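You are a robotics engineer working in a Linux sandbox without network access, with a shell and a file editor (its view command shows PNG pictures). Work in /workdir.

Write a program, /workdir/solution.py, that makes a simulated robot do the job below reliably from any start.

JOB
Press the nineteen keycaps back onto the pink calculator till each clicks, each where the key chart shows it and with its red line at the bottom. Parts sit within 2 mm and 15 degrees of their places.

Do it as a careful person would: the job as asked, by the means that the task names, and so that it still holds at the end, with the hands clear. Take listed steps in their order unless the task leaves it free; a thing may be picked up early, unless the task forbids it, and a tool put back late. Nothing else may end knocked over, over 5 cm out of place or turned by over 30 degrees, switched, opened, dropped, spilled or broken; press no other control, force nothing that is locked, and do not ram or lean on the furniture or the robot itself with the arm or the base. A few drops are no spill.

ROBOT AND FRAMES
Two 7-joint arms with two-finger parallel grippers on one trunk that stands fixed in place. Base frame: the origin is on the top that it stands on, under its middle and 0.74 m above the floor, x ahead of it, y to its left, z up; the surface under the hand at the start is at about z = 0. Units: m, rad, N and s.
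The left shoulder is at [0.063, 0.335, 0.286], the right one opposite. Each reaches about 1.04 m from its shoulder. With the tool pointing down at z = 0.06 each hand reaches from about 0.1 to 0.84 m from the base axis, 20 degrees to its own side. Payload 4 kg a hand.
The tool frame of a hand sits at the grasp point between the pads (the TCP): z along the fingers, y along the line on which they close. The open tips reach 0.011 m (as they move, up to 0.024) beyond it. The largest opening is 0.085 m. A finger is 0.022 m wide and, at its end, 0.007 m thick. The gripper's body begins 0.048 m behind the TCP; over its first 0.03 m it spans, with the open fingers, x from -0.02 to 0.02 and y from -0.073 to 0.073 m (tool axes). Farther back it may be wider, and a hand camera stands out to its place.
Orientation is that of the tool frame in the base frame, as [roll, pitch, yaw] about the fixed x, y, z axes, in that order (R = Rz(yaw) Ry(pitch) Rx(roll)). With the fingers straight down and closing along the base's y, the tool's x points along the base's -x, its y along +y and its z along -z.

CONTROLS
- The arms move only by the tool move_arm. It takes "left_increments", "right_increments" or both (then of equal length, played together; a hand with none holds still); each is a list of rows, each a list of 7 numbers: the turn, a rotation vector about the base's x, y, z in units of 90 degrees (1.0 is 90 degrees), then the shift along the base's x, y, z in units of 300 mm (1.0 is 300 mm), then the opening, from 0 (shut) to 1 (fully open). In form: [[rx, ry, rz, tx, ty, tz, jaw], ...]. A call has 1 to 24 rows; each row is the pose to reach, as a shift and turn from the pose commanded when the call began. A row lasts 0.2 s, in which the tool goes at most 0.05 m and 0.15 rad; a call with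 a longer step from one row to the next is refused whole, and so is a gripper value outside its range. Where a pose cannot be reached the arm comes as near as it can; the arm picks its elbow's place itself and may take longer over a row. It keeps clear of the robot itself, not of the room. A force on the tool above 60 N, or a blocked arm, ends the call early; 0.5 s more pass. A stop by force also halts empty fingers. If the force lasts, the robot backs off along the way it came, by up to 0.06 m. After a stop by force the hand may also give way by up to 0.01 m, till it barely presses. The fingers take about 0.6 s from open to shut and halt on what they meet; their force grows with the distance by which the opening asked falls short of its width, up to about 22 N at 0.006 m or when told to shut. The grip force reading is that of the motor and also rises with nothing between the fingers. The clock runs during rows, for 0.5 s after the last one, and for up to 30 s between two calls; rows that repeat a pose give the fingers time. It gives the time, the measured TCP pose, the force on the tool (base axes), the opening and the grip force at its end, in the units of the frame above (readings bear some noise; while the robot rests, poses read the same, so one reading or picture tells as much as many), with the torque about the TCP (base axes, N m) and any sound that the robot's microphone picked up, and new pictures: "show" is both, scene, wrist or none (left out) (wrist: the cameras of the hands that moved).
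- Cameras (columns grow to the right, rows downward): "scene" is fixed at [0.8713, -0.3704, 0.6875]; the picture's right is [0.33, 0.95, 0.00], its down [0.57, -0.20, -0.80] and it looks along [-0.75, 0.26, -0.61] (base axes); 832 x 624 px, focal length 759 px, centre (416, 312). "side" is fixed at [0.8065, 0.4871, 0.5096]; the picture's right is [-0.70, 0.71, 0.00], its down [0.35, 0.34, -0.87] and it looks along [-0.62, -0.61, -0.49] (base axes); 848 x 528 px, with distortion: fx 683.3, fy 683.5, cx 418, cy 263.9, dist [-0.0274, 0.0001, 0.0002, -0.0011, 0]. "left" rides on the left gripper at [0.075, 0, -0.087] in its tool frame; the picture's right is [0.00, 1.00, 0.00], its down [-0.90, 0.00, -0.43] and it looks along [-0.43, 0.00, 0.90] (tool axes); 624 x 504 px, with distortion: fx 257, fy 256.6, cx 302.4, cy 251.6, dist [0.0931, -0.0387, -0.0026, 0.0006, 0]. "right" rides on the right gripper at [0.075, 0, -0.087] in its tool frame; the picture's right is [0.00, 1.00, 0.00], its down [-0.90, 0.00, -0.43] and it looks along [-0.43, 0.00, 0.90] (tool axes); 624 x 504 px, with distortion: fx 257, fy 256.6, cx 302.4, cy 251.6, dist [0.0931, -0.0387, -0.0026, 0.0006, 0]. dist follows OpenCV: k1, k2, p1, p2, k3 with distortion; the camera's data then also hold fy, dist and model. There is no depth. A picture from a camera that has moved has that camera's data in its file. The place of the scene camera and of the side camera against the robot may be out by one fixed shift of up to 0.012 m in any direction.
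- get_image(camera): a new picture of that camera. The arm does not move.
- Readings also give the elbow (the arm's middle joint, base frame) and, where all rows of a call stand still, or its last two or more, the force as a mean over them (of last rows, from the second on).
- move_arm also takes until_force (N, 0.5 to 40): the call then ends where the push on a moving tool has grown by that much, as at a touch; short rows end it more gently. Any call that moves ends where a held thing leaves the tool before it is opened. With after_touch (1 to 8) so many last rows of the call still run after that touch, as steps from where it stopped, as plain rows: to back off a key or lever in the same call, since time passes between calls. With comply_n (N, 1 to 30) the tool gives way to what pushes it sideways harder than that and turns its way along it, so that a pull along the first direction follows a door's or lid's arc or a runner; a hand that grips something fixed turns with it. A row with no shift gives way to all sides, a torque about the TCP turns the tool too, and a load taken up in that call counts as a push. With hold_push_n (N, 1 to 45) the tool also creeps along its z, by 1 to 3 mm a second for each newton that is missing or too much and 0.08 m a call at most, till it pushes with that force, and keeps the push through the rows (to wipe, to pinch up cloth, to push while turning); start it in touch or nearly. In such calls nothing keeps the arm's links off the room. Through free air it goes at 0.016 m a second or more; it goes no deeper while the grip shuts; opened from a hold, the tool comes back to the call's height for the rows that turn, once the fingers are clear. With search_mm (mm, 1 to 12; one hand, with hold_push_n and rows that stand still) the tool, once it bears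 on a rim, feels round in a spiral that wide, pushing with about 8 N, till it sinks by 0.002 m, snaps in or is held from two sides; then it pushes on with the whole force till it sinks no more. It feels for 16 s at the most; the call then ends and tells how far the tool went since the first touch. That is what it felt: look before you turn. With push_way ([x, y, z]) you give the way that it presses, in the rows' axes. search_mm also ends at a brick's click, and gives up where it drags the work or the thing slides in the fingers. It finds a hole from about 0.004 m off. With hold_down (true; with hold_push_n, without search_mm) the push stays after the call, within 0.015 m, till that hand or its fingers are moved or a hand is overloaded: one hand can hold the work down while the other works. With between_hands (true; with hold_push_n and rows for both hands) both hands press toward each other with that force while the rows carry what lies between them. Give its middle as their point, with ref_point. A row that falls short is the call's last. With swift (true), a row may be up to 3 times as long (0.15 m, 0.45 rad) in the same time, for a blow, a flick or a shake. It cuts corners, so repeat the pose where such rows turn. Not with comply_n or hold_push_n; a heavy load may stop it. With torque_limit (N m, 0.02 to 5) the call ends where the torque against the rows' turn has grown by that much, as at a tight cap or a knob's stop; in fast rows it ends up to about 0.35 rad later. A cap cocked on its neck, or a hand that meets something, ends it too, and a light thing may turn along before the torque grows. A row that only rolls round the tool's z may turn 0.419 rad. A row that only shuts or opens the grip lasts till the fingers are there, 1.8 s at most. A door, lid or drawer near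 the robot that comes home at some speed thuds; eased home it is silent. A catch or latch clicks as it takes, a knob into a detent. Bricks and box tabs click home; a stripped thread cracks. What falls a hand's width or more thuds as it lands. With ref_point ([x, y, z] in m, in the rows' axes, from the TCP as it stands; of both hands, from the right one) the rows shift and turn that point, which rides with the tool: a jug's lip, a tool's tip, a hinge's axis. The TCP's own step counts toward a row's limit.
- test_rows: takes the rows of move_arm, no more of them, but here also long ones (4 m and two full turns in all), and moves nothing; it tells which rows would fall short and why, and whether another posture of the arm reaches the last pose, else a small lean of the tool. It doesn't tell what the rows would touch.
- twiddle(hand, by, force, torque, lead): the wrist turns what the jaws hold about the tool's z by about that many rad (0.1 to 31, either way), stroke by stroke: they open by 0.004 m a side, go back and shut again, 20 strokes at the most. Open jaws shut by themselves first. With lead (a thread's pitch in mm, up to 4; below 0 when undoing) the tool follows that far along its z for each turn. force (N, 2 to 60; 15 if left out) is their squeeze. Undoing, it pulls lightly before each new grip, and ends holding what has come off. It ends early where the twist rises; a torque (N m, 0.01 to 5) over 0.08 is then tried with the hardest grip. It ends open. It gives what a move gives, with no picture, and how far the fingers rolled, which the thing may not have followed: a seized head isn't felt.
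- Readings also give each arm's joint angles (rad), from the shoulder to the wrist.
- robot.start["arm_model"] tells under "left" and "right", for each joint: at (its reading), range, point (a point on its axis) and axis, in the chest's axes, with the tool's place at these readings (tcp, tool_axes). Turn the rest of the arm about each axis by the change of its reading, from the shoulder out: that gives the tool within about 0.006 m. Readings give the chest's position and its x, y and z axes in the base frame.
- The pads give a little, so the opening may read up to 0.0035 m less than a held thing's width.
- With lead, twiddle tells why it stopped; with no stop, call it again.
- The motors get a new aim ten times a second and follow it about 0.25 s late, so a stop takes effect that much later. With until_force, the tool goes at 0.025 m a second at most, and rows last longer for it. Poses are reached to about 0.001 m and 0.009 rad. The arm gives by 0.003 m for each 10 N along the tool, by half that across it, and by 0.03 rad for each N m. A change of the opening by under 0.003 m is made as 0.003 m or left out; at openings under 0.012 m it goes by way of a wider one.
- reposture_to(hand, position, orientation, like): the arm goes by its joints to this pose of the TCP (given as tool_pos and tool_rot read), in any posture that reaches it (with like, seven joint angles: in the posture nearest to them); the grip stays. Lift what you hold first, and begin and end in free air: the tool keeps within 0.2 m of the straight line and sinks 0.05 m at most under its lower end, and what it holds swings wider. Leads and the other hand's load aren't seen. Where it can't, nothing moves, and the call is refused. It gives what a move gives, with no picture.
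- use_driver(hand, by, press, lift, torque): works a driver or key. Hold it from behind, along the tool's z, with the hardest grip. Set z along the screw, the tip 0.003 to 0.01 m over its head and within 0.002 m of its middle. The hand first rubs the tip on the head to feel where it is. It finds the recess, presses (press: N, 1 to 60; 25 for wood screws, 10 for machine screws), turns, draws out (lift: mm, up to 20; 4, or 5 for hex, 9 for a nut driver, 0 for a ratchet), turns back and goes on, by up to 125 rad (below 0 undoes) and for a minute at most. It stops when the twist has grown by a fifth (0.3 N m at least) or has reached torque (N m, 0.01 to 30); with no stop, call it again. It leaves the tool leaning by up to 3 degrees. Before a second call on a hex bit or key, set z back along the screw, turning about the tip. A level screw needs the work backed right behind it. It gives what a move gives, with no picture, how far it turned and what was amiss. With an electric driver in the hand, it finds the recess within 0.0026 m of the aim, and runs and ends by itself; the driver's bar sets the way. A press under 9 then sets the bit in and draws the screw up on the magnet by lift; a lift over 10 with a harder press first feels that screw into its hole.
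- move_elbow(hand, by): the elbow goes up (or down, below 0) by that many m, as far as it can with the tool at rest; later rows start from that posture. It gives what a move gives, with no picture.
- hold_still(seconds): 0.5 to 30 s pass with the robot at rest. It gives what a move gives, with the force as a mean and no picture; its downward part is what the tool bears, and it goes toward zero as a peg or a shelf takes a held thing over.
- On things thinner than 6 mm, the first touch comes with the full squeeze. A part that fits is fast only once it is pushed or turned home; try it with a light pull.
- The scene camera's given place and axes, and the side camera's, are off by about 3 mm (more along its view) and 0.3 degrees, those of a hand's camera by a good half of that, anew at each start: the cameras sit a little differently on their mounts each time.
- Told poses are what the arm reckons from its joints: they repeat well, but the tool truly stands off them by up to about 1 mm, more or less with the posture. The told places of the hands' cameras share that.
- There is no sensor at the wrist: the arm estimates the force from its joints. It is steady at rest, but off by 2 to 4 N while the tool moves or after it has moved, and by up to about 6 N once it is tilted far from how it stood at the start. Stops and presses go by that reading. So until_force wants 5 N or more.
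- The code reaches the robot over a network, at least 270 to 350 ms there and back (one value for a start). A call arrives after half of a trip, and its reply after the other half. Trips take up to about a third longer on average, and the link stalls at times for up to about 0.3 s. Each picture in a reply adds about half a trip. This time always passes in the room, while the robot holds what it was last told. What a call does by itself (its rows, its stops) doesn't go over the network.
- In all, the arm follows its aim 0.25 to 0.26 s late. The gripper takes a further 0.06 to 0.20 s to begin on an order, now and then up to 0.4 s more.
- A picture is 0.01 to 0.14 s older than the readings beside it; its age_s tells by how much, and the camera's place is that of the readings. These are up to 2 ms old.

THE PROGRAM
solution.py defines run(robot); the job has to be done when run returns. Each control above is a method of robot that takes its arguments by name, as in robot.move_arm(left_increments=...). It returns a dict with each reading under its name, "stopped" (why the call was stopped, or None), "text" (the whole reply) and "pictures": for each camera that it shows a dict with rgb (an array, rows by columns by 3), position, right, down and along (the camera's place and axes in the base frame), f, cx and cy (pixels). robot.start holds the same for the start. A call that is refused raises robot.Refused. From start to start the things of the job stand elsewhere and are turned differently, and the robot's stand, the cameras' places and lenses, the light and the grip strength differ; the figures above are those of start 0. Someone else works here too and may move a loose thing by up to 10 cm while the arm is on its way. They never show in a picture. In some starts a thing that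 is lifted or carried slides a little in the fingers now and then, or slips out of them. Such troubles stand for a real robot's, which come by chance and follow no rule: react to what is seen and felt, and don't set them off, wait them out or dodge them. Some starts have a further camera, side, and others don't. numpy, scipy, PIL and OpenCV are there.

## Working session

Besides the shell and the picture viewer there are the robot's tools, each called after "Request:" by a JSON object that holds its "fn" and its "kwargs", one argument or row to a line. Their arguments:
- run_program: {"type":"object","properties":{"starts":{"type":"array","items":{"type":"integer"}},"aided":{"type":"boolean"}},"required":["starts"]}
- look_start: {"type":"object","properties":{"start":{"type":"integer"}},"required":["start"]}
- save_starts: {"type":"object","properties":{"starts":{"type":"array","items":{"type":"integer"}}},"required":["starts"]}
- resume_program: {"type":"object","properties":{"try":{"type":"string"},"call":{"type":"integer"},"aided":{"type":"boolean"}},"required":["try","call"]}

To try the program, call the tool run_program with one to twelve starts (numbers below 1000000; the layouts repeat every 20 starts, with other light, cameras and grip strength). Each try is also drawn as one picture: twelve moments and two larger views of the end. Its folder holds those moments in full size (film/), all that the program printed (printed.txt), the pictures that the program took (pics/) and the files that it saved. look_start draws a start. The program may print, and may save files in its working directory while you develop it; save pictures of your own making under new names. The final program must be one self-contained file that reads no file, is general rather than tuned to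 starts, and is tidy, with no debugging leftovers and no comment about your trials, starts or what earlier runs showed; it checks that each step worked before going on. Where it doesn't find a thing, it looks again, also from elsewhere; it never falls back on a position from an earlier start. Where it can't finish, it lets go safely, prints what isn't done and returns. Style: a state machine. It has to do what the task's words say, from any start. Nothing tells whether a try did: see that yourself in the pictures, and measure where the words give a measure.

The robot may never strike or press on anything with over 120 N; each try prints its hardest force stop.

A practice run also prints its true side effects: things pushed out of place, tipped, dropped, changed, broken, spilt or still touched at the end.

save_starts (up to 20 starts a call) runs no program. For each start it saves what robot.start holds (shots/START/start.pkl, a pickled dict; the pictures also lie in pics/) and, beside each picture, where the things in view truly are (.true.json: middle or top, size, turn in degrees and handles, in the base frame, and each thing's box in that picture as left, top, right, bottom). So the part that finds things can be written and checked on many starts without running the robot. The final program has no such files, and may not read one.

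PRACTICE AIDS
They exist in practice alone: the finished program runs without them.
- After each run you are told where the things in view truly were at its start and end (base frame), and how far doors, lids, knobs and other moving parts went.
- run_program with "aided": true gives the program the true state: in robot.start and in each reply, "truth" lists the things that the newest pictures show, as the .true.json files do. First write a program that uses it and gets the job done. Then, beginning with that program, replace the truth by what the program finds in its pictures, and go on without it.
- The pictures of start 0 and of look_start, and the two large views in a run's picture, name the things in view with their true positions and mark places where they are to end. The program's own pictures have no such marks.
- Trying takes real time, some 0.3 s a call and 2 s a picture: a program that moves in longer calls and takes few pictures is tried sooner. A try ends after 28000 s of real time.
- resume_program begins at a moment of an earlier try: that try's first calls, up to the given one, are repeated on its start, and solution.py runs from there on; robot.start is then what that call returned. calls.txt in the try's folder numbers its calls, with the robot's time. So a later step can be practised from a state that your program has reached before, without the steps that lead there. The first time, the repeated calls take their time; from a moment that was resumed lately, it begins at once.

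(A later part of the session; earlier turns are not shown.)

```bash
cd /workdir; sed -n 1300,1810p work/final.py
```

```text
# ---------------------------------------------------------------------------------------------
# The job, as a state machine: each state is a method that returns the next one
# ---------------------------------------------------------------------------------------------

LOOKOUTS = [np.array([x, y, 0.0]) for x, ys in ((0.30, (-0.2, -0.4, 0.0, 0.2, 0.4)), (0.16, (0.15, -0.15, -0.42, 0.46)),
                                                (0.46, (0.4, 0.2, 0.0, -0.2, -0.4))) for y in ys]
MAX_TRIES, MAX_CHOICES = 12, 250


class Job:
    def __init__(self, robot):
        self.robot = robot
        self.arms = [Arm(robot, name) for name in ("right", "left")]
        self.arm = self.arms[0]         # the arm at work
        self.table = Table(self.arms)
        self.overview = []              # the pictures of the first look round
        self.hints = []                 # pink patches that may be the calculator
        self.parked, self.calibrated = set(), set()
        self.grip = None
        self.origin = None              # the pose at which the held cap was taken
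        self.suspects = []              # places where a cap may have gone astray
        self.cleared = []               # such places that were examined in this round of the search
        self.lookouts = []              # where the search is yet to look
        self.right = None               # the keys that the last check showed as the chart has them
        self.tries = Counter()
        self.random = np.random.default_rng(0)

    def run(self):
        state = self.get_ready
        while state:
            try:
                state = state()
            except Dropped:
                state = self.dropped
            except self.robot.Refused as refusal:
                print("The robot refused a move:", refusal)
                state = self.resume if self.table.board and self.count("refused") < 5 else None
        self.finish()

    def count(self, what):
        self.tries[what] += 1
        return self.tries[what]

    # Moving and looking -----------------------------------------------------------------------

    def park(self, arm):
        for outwards in (0.6, 0.3, 0.0):
            poses = next(filter(arm.can_play, routes(self.table, arm, arm.rest(outwards))), None)
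            if poses and arm.play(poses):
                self.parked.add(arm)
                break
        if arm.flipped or arm not in self.parked:
            self.unwind(arm)

    def unwind(self, arm):
        """Parks an arm by its joints, which undoes a cramped posture."""
        if arm.pose.tip[2] < 0.29:
            arm.move(arm.pose.at(0.3))
        if arm.pose.tip[2] > 0.21 and any(arm.reposture(arm.rest(outwards)) for outwards in (0.6, 0.0)):
            self.parked.add(arm)

    def resume(self):
        return self.set_down if self.arm.holding else self.choose

    def travel(self, arm, goal, onward=None):
        """Takes a hand to a pose and a picture there, provided that it can go onward from it."""
        for other in self.arms:
            if other is not arm and other not in self.parked:
                self.park(other)
        if not arm.holding:
            arm.jaw = PICK_JAW
        start, sequel = arm.pose, [onward] if onward else []
        if poses := next((way for way in routes(self.table, arm, goal) if arm.can_play(way + sequel)), None):
            self.arm = arm
            self.parked.discard(arm)
            arrived = arm.play(poses, look=True)
            arm.settle()
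            if not (arrived and arm.flipped):
                return arrived
            arm.play(poses[-2::-1] + [start])
            if arm.flipped:
                self.park(arm)
        arm.barred.append(onward or goal)
        return False

    def ranked(self, options):
        """The choices of (cost, arm, choice), the cheapest first."""
        return [choice for _, _, choice in sorted(options, key=lambda option: option[0] + 1.5 * (option[1] is not self.arm))]

    def look_at(self, target, height, arms=None, unlike=(), past=0.055):
        """A picture of the target from about this height and from another side than the given yaws, or None."""
        arms = arms or ([self.arm] if self.arm.holding else self.arms)
        options = self.ranked((cost, arm, (arm, pose)) for arm in arms
                              for cost, pose in viewpoints(self.table, arm, target, height, past)
                              if all(abs(wrap(pose.yaw - yaw)) > 1.4 for yaw in unlike))
        for arm, pose in islice((option for option in options if option[0].reaches(option[1])), 8):
            if self.travel(arm, pose):
                return arm.view
        return None

    def look_round(self, target, height, arms=None, past=0.055):
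        """Pictures of the target from up to three sides, all by one hand."""
        yaws = []
        while len(yaws) < 3 and (view := self.look_at(target, height, [self.arm] if yaws else arms, yaws, past)):
            yaws.append(self.arm.pose.yaw)
            yield view

    def note(self, view):
        sighting = self.table.note_board(view)
        self.table.note_caps(view)
        return sighting

    # Getting to know the table ----------------------------------------------------------------

    def get_ready(self):
        for arm in self.arms:
            self.unwind(arm)
        return self.survey

    def survey(self):
        """Maps what stands on the table, from three pictures a small step apart at each station."""
        right, left = self.arms
        for arm, y, yaw in ((right, -0.35, 0.55), (left, -0.02, 0.0), (left, 0.30, 0.55)):
            station, views = Pose(np.array([0.42, y, SURVEY_Z]), yaw), []
            for step in ([0, 0, 0], [0, 0.04, 0], [-0.04, 0, 0]):
                if self.travel(arm, station.shifted(step)):
                    views.append(arm.view)
            if len(views) > 1:
                self.table.standing = np.vstack([self.table.standing, find_standing(views)])
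            self.overview += views[::2]
        self.hints = [hint for hint in map(find_pink, self.overview) if hint is not None and self.table.holds(hint)]
        if self.hints:
            self.table.take_in(np.median(self.hints, axis=0))
        return self.read_chart

    def read_chart(self):
        glimpses = [chart.origin for chart in map(find_chart, self.overview) if chart]
        targets = glimpses[:2] + LOOKOUTS
        for _ in range(2 * len(LOOKOUTS)):
            if not targets:
                break
            view = self.look_at(targets.pop(0), 0.17)
            if not (chart := view and find_chart(view)):
                continue
            if chart.whole and (chart.detail > 850 or self.tries["chart"] > 1):
                self.table.chart = chart
                self.overview.append(view)
                return self.find_keyboard
            if (count := self.count("chart")) <= 6:
                targets.insert(0, chart.origin + 0.01 * (count - 1) * heading(2.4 * count))
        print("The key chart was not found.")
        return None

    def find_keyboard(self):
        first = self.table.board is None
        rounds = ([] if first else [self.table.board.middle]) + LOOKOUTS
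        sighting = None
        while not sighting and (self.hints or rounds):
            if self.hints:
                view = self.look_at(self.hints.pop(0), 0.1)
                sighting = view and self.table.note_board(view)
            elif (view := self.look_at(rounds.pop(0), 0.2)) and (hint := find_pink(view)) is not None:
                self.hints = [hint, hint + [-0.03, 0.0, 0.0]]
        self.hints = []
        if not sighting:
            print("The calculator was not found.")
            self.tries["choose"] = MAX_CHOICES
            return self.set_down if self.arm.holding else None
        for view in (self.overview if first else []) + [self.arm.view]:
            self.table.note_caps(view)
        return self.carry if self.arm.holding else self.choose

    def calibrate(self):
        """Finds how the working hand's camera sits, from three sides of the keyboard."""
        arm = self.grip.arm
        seen = [(view, sighting) for view in self.look_round(self.table.board.middle, 0.08, [arm])
                if (sighting := self.note(view))]
        mount = calibrate(*zip(*seen)) if len(seen) > 1 else None
        if mount is not None:
            arm.mount = mount
        if mount is not None or self.count(arm) > 2:
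            self.calibrated.add(arm)
        return self.choose if seen else self.find_keyboard

    def search(self):
        """Looks over the table again for caps that are missing."""
        if not self.lookouts:
            rounds = self.count("search")
            if rounds > 3:
                return None
            for arm in self.arms:
                arm.barred = []
                if rounds > 1:
                    self.park(arm)
                    self.unwind(arm)
            self.suspects += [stray.middle for stray in self.table.strays]
            self.cleared, self.table.strays = [], []
            self.lookouts = [self.table.board.middle] + [place + 0.04 * (rounds - 1) * heading(2.4 * rounds) for place in LOOKOUTS]
        if view := self.look_at(self.lookouts.pop(0), 0.12):
            self.note(view)
            self.suspect(self.table.strays_in([view]))
        return self.choose

    # One cap ----------------------------------------------------------------------------------

    def best_grip(self, wanted):
        """The best grip for any of these caps and keys; chance has a say for those that gave trouble."""
        wanted = [(cap, key) for cap, key in wanted if accessible(self.table, self.arms, key)]
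        for last, grips in product((False, True), (direct_grips, relay_grips)):
            ranked = self.ranked((cost + 0.4 * max(self.tries[key] - 1, 0) * self.random.random(), arm, grip)
                                 for cap, key in wanted if boxed_in(key) == last
                                 for arm in self.arms for cost, grip in grips(self.table, arm, cap, key))
            if ranked:
                return ranked[0]
        return None

    def choose(self):
        """Decides what to do next."""
        table = self.table
        if self.count("choose") > MAX_CHOICES:
            return None
        if len(table.mounted) == KEYS:
            return self.inspect
        if self.suspects:
            return self.examine
        rescues = self.ranked((cost + self.tries[kind] * (1 + 0.5 * self.random.random()), arm, grip)
                              for kind, grips in (("rescue", relay_grips), ("drag", drags)) if self.tries[kind] < MAX_TRIES
                              for stray in table.strays for arm in self.arms for cost, grip in grips(table, arm, stray))
        if rescues:
            self.grip = rescues[0]
            return self.rescue if self.grip.drag is None else self.drag
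        self.grip = self.best_grip([(cap, key) for cap, key in table.wanted() if self.tries[key] < MAX_TRIES])
        if self.grip is None:
            return self.search
        return self.approach if self.grip.arm in self.calibrated else self.calibrate

    def approach(self):
        """Goes over the cap and makes sure that it is still there, and which one it is."""
        grip = self.grip
        if not self.travel(grip.arm, lifted(grip.pose), grip.pose):
            return self.choose
        self.table.forget(grip.cap)
        self.note(grip.arm.view)
        self.grip = self.best_grip([(cap, key) for cap, key in self.table.wanted() if gap(cap.place, grip.cap.place) < 0.014])
        if self.grip is None or self.grip.arm is not grip.arm or (grip.release and not self.grip.release):
            self.count(grip.key)
            return self.choose
        alike = abs(wrap(self.grip.pose.yaw - grip.pose.yaw)) < 0.6 and abs(self.grip.pose.lean - grip.pose.lean) < 0.3
        return self.pick if alike or self.travel(grip.arm, lifted(self.grip.pose), self.grip.pose) else self.choose

    def grasp(self, thinnest):
        """Goes down round the cap and shuts the fingers; tells whether they hold it."""
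        arm, grip = self.arm, self.grip
        arm.move(lifted(grip.pose, grip.cruise), jaw=grip.jaw)
        arm.move(grip.pose, until_force=14)
        if np.linalg.norm(arm.pose.tip - grip.pose.tip) < 0.003:
            arm.move(arm.pose, jaw=0.0, look=bool(grip.release))
            arm.holding, arm.clicked = thinnest < arm.opening < 2 * CAP_RADIUS + 0.004, False
        self.table.forget(grip.cap)
        self.grip, self.origin = replace(grip, pose=arm.pose), arm.pose
        if not arm.holding:
            arm.move(arm.pose, jaw=grip.jaw)
            arm.move(lifted(grip.pose, grip.cruise))
            self.suspects.append(grip.cap.middle)
        return arm.holding

    def pick(self):
        """Grips the cap, notes how it sits in the fingers and lifts it."""
        self.count(self.grip.key)
        if not self.grasp(2 * CAP_RADIUS - 0.003):
            return self.choose
        cap, pose = self.grip.cap, self.grip.pose
        centred = cap.place - (cap.place - pose.tip) @ pose.axes[:, 1] * pose.axes[:, 1]
        self.grip = replace(self.grip, cap=replace(cap, place=centred))
        fit = self.grip.release and self.regard_held_cap(self.arm.view, 0.003)
        self.arm.move(lifted(pose))
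        return self.carry if fit else self.set_down

    def carry(self):
        """Brings the cap over its stem, or as near it as leaves the keyboard in view."""
        table, goal = self.table, self.grip.on_stem(self.table.board)
        if (self.count(("carry", self.grip.key)) % 5 == 0 or not workable(self.arm, goal, 0.5)
                or clearance(goal.shifted(0.0015 * UP), table.over_keys(), RELEASE_JAW - 0.002) <= 0):
            return self.set_down
        towards_camera = goal.axes[:, 0]
        hover = goal.at(CRUISE_Z).shifted(min((table.board.middle - goal.tip) @ towards_camera + 0.005, 0.0) * towards_camera)
        if not (self.arm.reaches(hover) and clearance(hover, table.tall()) > 0.004):
            hover = goal.at(CRUISE_Z)
        return self.line_up if self.travel(self.arm, hover, goal) else self.set_down

    def regard_held_cap(self, view, play=0.001):
        """Takes in where the picture shows the cap in the fingers; tells whether it has not slid there."""
        grip, pose = self.grip, self.arm.pose
        place = pose.tip + pose.axes @ grip.pose.axes.T @ (grip.cap.place - grip.pose.tip)
        yaw = grip.cap.yaw + pose.yaw - grip.pose.yaw
        caps = find_caps(view, self.table.chart, place[2], place, 0.004) + [self.table.chart.read(view, place, yaw)]
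        cap = max((cap for cap in caps if gap(cap.place, place) < 0.005), key=lambda cap: cap.fit, default=None)
        if cap is None or not cap.could_be(grip.key) or gap(cap.place, place) > play:
            return False
        self.grip = replace(grip, cap=cap, pose=pose)
        return True

    def line_up(self):
        """Measures the held cap against the keyboard in one picture."""
        view, planned = self.arm.view, self.grip.on_stem(self.table.board)
        if not self.regard_held_cap(view):
            return self.set_down
        if not self.note(view) and self.count(("unseen", self.grip.key)) % 2:
            return self.find_keyboard
        goal = self.grip.on_stem(self.table.board)
        if gap(goal.tip, planned.tip) > 0.008 or abs(wrap(goal.yaw - planned.yaw)) > 0.15:
            return self.carry
        return self.lower

    def lower(self):
        """Sets the cap on its stem, and lets go once a picture shows it there or it has clicked."""
        arm, table = self.arm, self.table
        height = CRUISE_Z
        for tolerance in (0.001, 0.0012, 0.0015):
            goal = self.grip.on_stem(table.board)
            arm.move(arm.pose.at(height), goal.at(height), goal.at(CRUISE_Z - 0.010))
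            arrived = arm.move(goal, look=True) and arm.pose.tip[2] < goal.tip[2] + 0.0012
            table.note_board(arm.view)
            miss, height = np.inf, CRUISE_Z - 0.010
            if arrived and self.regard_held_cap(arm.view) and abs(wrap(self.grip.cap.yaw - table.board.yaw)) < 0.08:
                miss = gap(self.grip.cap.place, table.board.keys(0.0)[self.grip.key])
            if miss < tolerance or arm.clicked:
                arm.holding = False
                arm.move(goal, jaw=RELEASE_JAW)
                arm.move(goal.at(CRUISE_Z), look=True)
                return self.check_seat
            if miss > 0.005:
                break
        arm.move(arm.pose.at(CRUISE_Z))
        if arrived or self.count(("blocked", self.grip.key)) % 2:
            return self.carry
        self.suspects.append(goal.tip)
        return self.set_down

    def check_seat(self):
        """Makes sure that the cap rests on its stem before it is pressed."""
        table, key, view = self.table, self.grip.key, self.arm.view
        table.note_board(view)
        place = table.board.keys(RESTING_Z)[key]
        caps = find_caps(view, table.chart, RESTING_Z, place, 0.002) + [table.chart.read(view, place, table.board.yaw)]
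        if any(table.board.bears(cap, key) for cap in caps):
            return self.press
        self.suspects.append(place)
        return self.examine

    def press(self):
        """Presses the cap home with shut fingers, harder each time till it clicks."""
        arm, key = self.arm, self.grip.key
        above = Pose(self.table.board.keys(SEATED_Z + 0.008)[key], arm.pose.yaw)
        arm.move(above.at(CRUISE_Z), jaw=0.0)
        arm.move(above)
        for depth in (0.005, 0.008, 0.011):
            arm.move(above.at(SEATED_Z), above.at(SEATED_Z - depth))
            level = abs(arm.pose.tip[2] - SEATED_Z) < 0.0025
            if arm.clicked or not level:
                break
        home = level and (arm.clicked or self.tries["press", key] > 0 and arm.pose.tip[2] < SEATED_Z)
        arm.move(above.at(CRUISE_Z))
        if not home:
            self.count(("press", key))
            self.suspects.append(above.tip)
            return self.examine
        self.table.mounted.add(key)
        self.tries["search"] = self.tries["rescue"] = self.tries["drag"] = 0
        self.lookouts = []
        return self.choose

    def set_down(self):
        """Puts the held cap on a bare spot, to be gripped anew; failing all spots, back where it was."""
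        arm, grip, table = self.arm, self.grip, self.table
        for pose in rightings(table, grip) if grip.key is None else stopovers(table, self.arms, grip):
            if workable(arm, pose) and self.travel(arm, lifted(pose, grip.cruise), pose):
                self.note(arm.view)
                if clearance(pose, table.obstacles()) > 0.002:
                    break
        else:
            pose = self.origin
            self.travel(arm, lifted(pose, grip.cruise))
        arm.move(pose.shifted(0.0003 * UP), until_force=6)
        arm.holding = False
        arm.move(arm.pose, jaw=arm.opening + 0.005)
        arm.play([arm.pose] * 4)
        arm.move(lifted(pose), look=True)
        self.note(arm.view)
        if all(gap(cap.place, pose.tip) > 0.025 for cap in table.loose):
            self.suspects.insert(0, pose.tip)
        return self.choose

    # Caps that have gone astray ---------------------------------------------------------------

    def dropped(self):
        """Gets clear, and notes where to look for the cap."""
        arm, board = self.arm, self.table.board
        place = arm.pose.tip
        arm.move(arm.pose.at(max(place[2], 0.075)))
        self.suspects[:0] = [place] + [board.middle] * int(board.covers(place, 0.06) and gap(place, board.middle) > 0.04)
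        return self.examine

    def suspect(self, strays):
        for stray in strays:
            known = self.suspects + self.cleared + [other.middle for other in self.table.strays]
            if self.table.holds(stray.middle) and all(gap(stray.middle, place) > 0.025 for place in known):
                self.suspects.append(stray.middle)

    def examine(self):
        """Looks at a suspected place from three sides, unless all caps turn out to be in order."""
        table, place, views = self.table, at_height(self.suspects.pop(0), CAP_HEIGHT), []
        table.strays = [stray for stray in table.strays if gap(stray.middle, place) > 0.02]
        for view in self.look_round(place, 0.075, past=0.025):
            views.append(view)
            sighting = self.note(view)
            for key, cap in sighting.caps.items() if sighting else ():
                if key not in table.mounted and table.board.bears(cap, key) and self.tries["press", key] < 2:
                    return self.reach_key(cap, key)
            if table.complete():
                self.suspects = []
                return self.choose
        found = table.strays_in(views) if views else []
        self.cleared.append(place)
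        table.strays = ([stray for stray in table.strays if gap(stray.middle, place) > 0.05]
                        + [stray for stray in found if gap(stray.middle, place) <= 0.05])
        self.suspect([stray for stray in found if gap(stray.middle, place) > 0.05])
        if table.complete():
            self.suspects = []
        return self.choose

    def reach_key(self, cap, key):
        """Goes over a cap that was found on its own stem."""
        table = self.table
        table.strays = [stray for stray in table.strays if gap(stray.middle, cap.place) > 0.01]
        poses = [(arm, Pose(table.board.keys(SEATED_Z)[key], yaw)) for arm in self.arms for yaw in YAWS]
        for arm, pose in self.ranked((effort(arm, pose), arm, (arm, pose)) for arm, pose in poses if clearance(pose, table.tall()) > 0):
            if workable(arm, pose) and self.travel(arm, pose.at(CRUISE_Z), pose):
                self.grip, arm.clicked = Grip(arm, cap, key, pose), False
                return self.check_seat if self.count(("seat", key)) < 3 else self.press
        return self.choose

    def rescue(self):
        """Picks up a cap that does not lie face up on the table."""
        grip = self.grip
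        if not self.travel(grip.arm, lifted(grip.pose, grip.cruise), grip.pose):
            return self.choose
        self.count("rescue")
        if not self.grasp(CAP_HEIGHT - 0.003):
            return self.choose
        rise = 0.012 * self.table.board.covers(grip.cap.middle)
        self.arm.move(grip.pose.shifted(rise * UP), lifted(grip.pose.shifted(rise * UP), grip.cruise))
        return self.set_down

    def drag(self):
        """Draws a cap that has sunk among the keys up onto a stem, where it can be gripped."""
        arm, start = self.grip.arm, self.grip.pose
        if not self.travel(arm, start.at(CRUISE_Z), start):
            return self.choose
        self.count("drag")
        arm.move(start.at(CRUISE_Z), jaw=0.0)
        if arm.move(start):
            arm.play([start.shifted(share * self.grip.drag) for share in np.linspace(0.2, 1.0, 5)])
        arm.move(arm.pose.at(CRUISE_Z))
        self.table.forget(self.grip.cap)
        self.suspects.insert(0, arm.pose.tip)
        return self.examine

    # The end ----------------------------------------------------------------------------------

    def inspect(self):
        """Checks each key against the chart."""
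        table, self.right = self.table, set()
        for view in self.look_round(table.board.middle, 0.08):
            if sighting := self.note(view):
                self.right |= {key for key, cap in sighting.caps.items() if table.board.bears(cap, key)}
            if len(self.right) == KEYS:
                break
        return self.choose if len(table.mounted) < KEYS else None

    def finish(self):
        """Lets go, takes the hands clear and reports."""
        try:
            if self.arm.holding:
                self.set_down()
        except (Dropped, self.robot.Refused):
            print("The cap in the hand could not be put back as planned.")
        for arm in self.arms:
            if arm not in self.parked:
                self.park(arm)
        for key in range(KEYS):
            name = f"row {key // COLS + 1}, key {key % COLS + 1}"
            if key not in self.table.mounted:
                print(f"Not done: {name}.")
            elif self.right is not None and key not in self.right:
                print(f"Pressed home, but not seen to match the chart: {name}.")
        if self.right is not None and len(self.right) == KEYS:
            print("All caps have clicked home and match the chart.")


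def run(robot):
    Job(robot).run()
```

```bash
cd /workdir; awk 'length>120{print FILENAME":"FNR": "length}' src/*.py | wc -l; awk 'length>120 && !/DEBUG/{print FILENAME":"FNR": "$0}' src/*.py; python3 -m pyflakes work/final.py 2>&1 | head; cat work/ed.py; ls runs | tail -3; ls runs/029_start57; head -c 900 runs/029_start57/calls.txt
```

```text
43
src/30_board.py:29:         return cap.could_be(key) and gap(cap.place, self.keys(0.0)[key]) < 0.002 and abs(wrap(cap.yaw - self.yaw)) < 0.22
src/35_stray.py:25:     for up, zones in ((1, ((0, 4, 4, PRINT), (4, 7, 8, PRINT), (7, 9, 14, BODY), (9, 10, 20, GOLD), (11, 13, 14, BESIDE))),
src/35_stray.py:26:                       (-1, ((0, 2.4, 4, SOCKET), (3.6, 7, 8, BODY), (7, 8.8, 14, BODY), (8.8, 10, 20, BODY), (11, 13, 14, BESIDE)))):
src/35_stray.py:28:             samples += [((inner + outer) / 2, 2 * np.pi * k / count, 5.5 * up, np.pi * (outer ** 2 - inner ** 2) / count, up, 0, kind)
src/35_stray.py:30:     for low, high, kind in ((-8.5, -6.5, BESIDE), (-5.5, -4, BODY), (-4, 0, BODY), (0, 3, BODY), (3.7, 5.5, GOLD), (6.5, 8.5, BESIDE)):
src/35_stray.py:31:         samples += [(10, np.pi * (k + 0.5) / 9, (low + high) / 2, (high - low) * 10 * np.pi / 9, 0, 1, kind) for k in range(18)]
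src/35_stray.py:96:         return [(self.gain(points, sign) * weights)[0, self.KINDS == kind].sum() / (weights[0, self.KINDS == kind].sum() + 0.025) / least
src/35_stray.py:109:         on_caps = np.linalg.norm(poses[:, None, :2] - board.keys(0.0)[list(mounted), :2], axis=2).min(1, initial=1.0) < 0.012
src/35_stray.py:118:     return Stray(middle, normal, float(scores.max()), np.mean([clue.marks(middle, normal) for clue in clues], axis=0).max())
src/35_stray.py:140:         if stray.likeness > 0.15 and stray.marks > 1 and all(np.linalg.norm(stray.middle - other.middle) > 0.01 for other in strays):
src/40_arms.py:57:         self.shoulder = np.array(robot.start["chest position"]) + model["point"][1] @ np.array(robot.start["chest axes"])
src/40_arms.py:75:         return Pose(place + TIP_REACH * axes[:, 2], np.arctan2(-axes[0, 1], axes[1, 1]), np.arctan2(axes[2, 0], -axes[2, 2]))
src/40_arms.py:112:         return Pose(at_height(self.shoulder + 0.42 * heading(bearing), 0.33), bearing + np.clip(self.polar(self.pose)[3], 1.0, 5.2))
src/40_arms.py:134:             last = min((turn + 2 * np.pi * k * unit(turn) for k in (0, -1, 1)), key=lambda same: np.linalg.norm(same - last))
src/40_arms.py:137:         steps = int(max(np.linalg.norm(first[:3]) * np.pi / 2 / ROW_TURN, np.linalg.norm(first[3:]) * 0.3 / ROW_SHIFT) / 1.05) + 1
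src/40_arms.py:179:                 hand=self.name, position=pose.tcp.tolist(), orientation=Rotation.from_matrix(pose.axes).as_euler("xyz").tolist(),
src/50_table.py:63:     off = np.hypot(np.maximum(behind[near] + asides[:, None], before[near] - asides[:, None]).clip(0), beside[near].clip(0))
src/50_table.py:115:         deck = patch(corner + BOARD_FRONT * along, (DISPLAY_FRONT - BOARD_FRONT) * along, 2 * BOARD_SIDE * across, 0.008)
src/50_table.py:116:         display = patch(corner + DISPLAY_FRONT * along, (BOARD_BACK - DISPLAY_FRONT) * along + (DISPLAY_Z - HOUSING_Z) * UP,
src/50_table.py:146:         caps = sorted((cap for view in views for cap in self.lying(view) + self.seated(view)), key=lambda cap: -cap.detail)
src/50_table.py:147:         faces = [cap.place for i, cap in enumerate(caps) if all(gap(cap.place, other.place) > 0.01 for other in caps[:i])]
src/50_table.py:148:         return [stray for stray in find_strays([Clues(view, self.board, faces) for view in views], self.board, self.mounted)
src/50_table.py:149:                 if stray.normal[2] < 0.85 or all(np.linalg.norm(stray.middle - cap.middle) > 0.007 for cap in self.loose)]
src/50_table.py:153:             itself = (np.linalg.norm(self.standing[:, :2] - cap.place[:2], axis=1) < 0.026) & (self.standing[:, 2] < 0.04)
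src/60_plan.py:75:             if workable(arm, grip.pose) and workable(arm, goal) and (play := clearance(goal, over_keys, RELEASE_JAW)) > 0:
src/60_plan.py:92:     """How insecure grips are, by the pads' purchase and the cap's slope under them; all in tool axes from its middle."""
src/60_plan.py:100:     return (np.interp(1e3 * purchase, [-1, 0, 1, 2, 3.5, 5, 8], [30, 16, 8, 3.5, 1.5, 0.6, 0]) + 19 * slopes ** 2).min(1)
src/60_plan.py:135:         if key in table.mounted or gap(stem, stray.middle) > 0.016 or not -0.85 < way @ upper < -0.2 or not 0 < top[2] - DRAG_Z + 0.001 < 0.006:
src/60_plan.py:140:             if workable(arm, start) and min(clearance(pose, table.tall(stray), 0.0) for pose in (start, start.shifted(grip.drag))) > 0:
src/70_job.py:91:         return [choice for _, _, choice in sorted(options, key=lambda option: option[0] + 1.5 * (option[1] is not self.arm))]
src/70_job.py:202:             self.lookouts = [self.table.board.middle] + [place + 0.04 * (rounds - 1) * heading(2.4 * rounds) for place in LOOKOUTS]
src/70_job.py:231:                               for kind, grips in (("rescue", relay_grips), ("drag", drags)) if self.tries[kind] < MAX_TRIES
src/70_job.py:248:         self.grip = self.best_grip([(cap, key) for cap, key in self.table.wanted() if gap(cap.place, grip.cap.place) < 0.014])
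src/70_job.py:293:         hover = goal.at(CRUISE_Z).shifted(min((table.board.middle - goal.tip) @ towards_camera + 0.005, 0.0) * towards_camera)
src/70_job.py:413:         self.suspects[:0] = [place] + [board.middle] * int(board.covers(place, 0.06) and gap(place, board.middle) > 0.04)
src/70_job.py:450:         for arm, pose in self.ranked((effort(arm, pose), arm, (arm, pose)) for arm, pose in poses if clearance(pose, table.tall()) > 0):
python3.13: No module named pyflakes
def sub(f,a,b,n=1):
    s=open(f).read(); assert s.count(a)==n,(f,a,s.count(a)); open(f,'w').write(s.replace(a,b))
H,V,B,S,A,T,P,J=('/workdir/src/'+n for n in '10_head.py 20_vision.py 30_board.py 35_stray.py 40_arms.py 50_table.py 60_plan.py 70_job.py'.split())
029_start65
029_start66
029_start67
calls.txt
debug.txt
film
film.png
pics
printed.txt
solution.py
1 1.3 s move_arm
2 3.9 s reposture_to
3 4.9 s move_arm
4 8.4 s reposture_to
5 8.7 s test_rows
6 10.9 s move_arm
7 11.3 s test_rows
8 12.5 s move_arm
9 13.0 s test_rows
10 14.4 s move_arm
11 16.4 s test_rows
12 19.2 s move_arm
13 19.5 s test_rows
14 23.8 s move_arm
15 24.3 s test_rows
16 25.5 s move_arm
17 25.9 s test_rows
18 27.4 s move_arm
19 28.9 s test_rows
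20 31.7 s move_arm
21 32.2 s test_rows
22 33.4 s move_arm
23 33.8 s test_rows
24 35.2 s move_arm
25 37.6 s test_rows
26 42.7 s move_arm
27 43.6 s test_rows
28 46.4 s move_arm
29 50.1 s test_rows
30 51.5 s move_arm
31 52.5 s test_rows
32 55.9 s move_arm
33 56.8 s test_rows
34 60.2 s move_arm
35 61.5 s test_rows
36 63.5 s move_arm
37 65.1 s move_arm
38 67.7 s move_arm
39 69.2 s move_arm
40 70.4 s move_arm
41 70.7 s test_rows
42 72.5 s move_arm
43 74.5 s move_arm
44 75.7 s move_arm
45 77.2 s move_arm
46 78.4 s move_arm
47 80.3 s move_
```

```bash
cd /workdir; grep -n "DEBUG" src/*.py | cut -c1-170; cat work/strip.py; cat work/debug.py
```

```text
src/40_arms.py:167:            DEBUG(None, "settle", ((place - aim_place) * 1e3).round(1), round(Rotation.from_matrix(axes @ aim_axes.T).magnitude(), 3))
src/40_arms.py:184:        DEBUG(None, "reposture", self.name, np.round(self.reply[f"{self.name}_joint angles"], 2), ((self.pose.tip - pose.tip) * 1e3).round(1))
src/70_job.py:31:            DEBUG(self, state.__name__)
src/70_job.py:81:            DEBUG(self, "flipped", np.round(arm.reply[f"{arm.name}_joint angles"], 2))
src/70_job.py:85:        DEBUG(self, "barred", arm.name, goal.tip.round(3), round(arm.polar(goal)[3], 2), goal.lean)
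src/70_job.py:182:        DEBUG(self, "mount", len(seen), None if mount is None else (mount * 1e3).round(1))
src/70_job.py:260:        DEBUG(self, "down", ((arm.pose.tip - grip.pose.tip) * 1e3).round(1))
src/70_job.py:263:            DEBUG(self, "shut", round(arm.opening * 1e3, 1))
src/70_job.py:288:        DEBUG(self, "fit", workable(self.arm, goal), workable(self.arm, goal, 0.5), round(1e3 * clearance(goal.shifted(0.0015 * UP), table.over_keys(), 
src/70_job.py:305:        DEBUG(self, "held", cap and cap.key, cap and round(cap.fit, 2), cap and ((cap.place - place) @ pose.axes * 1e3).round(1)[:2],
src/70_job.py:336:            DEBUG(self, "miss", round(miss * 1e3, 1))
src/70_job.py:356:        DEBUG(self, "rests", [(round(c.fit, 2), round(gap(c.place, place) * 1e3, 1), round(np.degrees(wrap(c.yaw - table.board.yaw)))) for c in caps])
src/70_job.py:370:            DEBUG(self, "press", depth, arm.clicked)
src/70_job.py:436:        DEBUG(self, "strays", len(views), [((s.middle * 1e3).round().tolist(), s.normal.round(2).tolist(), round(s.likeness, 2)) for s in found])
src/70_job.py:490:                DEBUG(self, "final", [(k, c.key, round(gap(c.place, table.board.keys(0.0)[k]) * 1e3, 1), round(np.degrees(wrap(c.yaw - table.board.yaw))
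# prints the sources without the DEBUG statements
import ast,glob
src=''.join(open(f).read() for f in sorted(glob.glob('/workdir/src/*.py')))
drop=set()
for node in ast.walk(ast.parse(src)):
    if isinstance(node,ast.Expr) and isinstance(node.value,ast.Call) and getattr(node.value.func,'id','')=='DEBUG':
        drop|=set(range(node.lineno,node.end_lineno+1))
out='\n'.join(l for i,l in enumerate(src.split('\n'),1) if i not in drop).rstrip()+'\n'
assert 'DEBUG' not in out
ast.parse(out)
print(out,end='')


def DEBUG(job, *what):
    job = JOB[0] = job or JOB[0]
    a = job.arm
    g = job.grip
    r = a.reply
    with open("debug.txt", "a") as f:
        print(f"{r['time']:6.1f}", a.name[0], *what, "|", f"#{PICS[0]}", (a.pose.tip * 1e3).round(1), f"tw{a.polar(a.pose)[3]:.2f} q7 {r[a.name + '_joint angles'][6]:.2f} ln{a.pose.lean:.2f} op{a.opening * 1e3:.1f}",
              f"key {g.key} {'R' if not g.release else 'S' if g.release == SHALLOW[1] else 'D'}" if g else "", len(job.table.loose), len(job.table.mounted), r["stopped"] or "", "SHORT" if "out of reach" in r["text"] else "", [k for k in r if k.startswith("heard")] and r.get("heard") or "", file=f)


PICS, JOB = [0], [None]
_run = run


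def run(robot):
    class Counted:
        start, Refused = robot.start, robot.Refused

        def __getattr__(self, name):
            def call(**kw):
                r = getattr(robot, name)(**kw)
                PICS[0] += len(r.get("pictures") or {})
                if name == "test_rows" and "every row is in reach" not in r["text"]:
                    with open("debug.txt", "a") as f:
                        print("   0.0 - test", r["text"].split("(", 1)[-1][:110], "|", file=f)
                return r
            return call
    _run(Counted())
```

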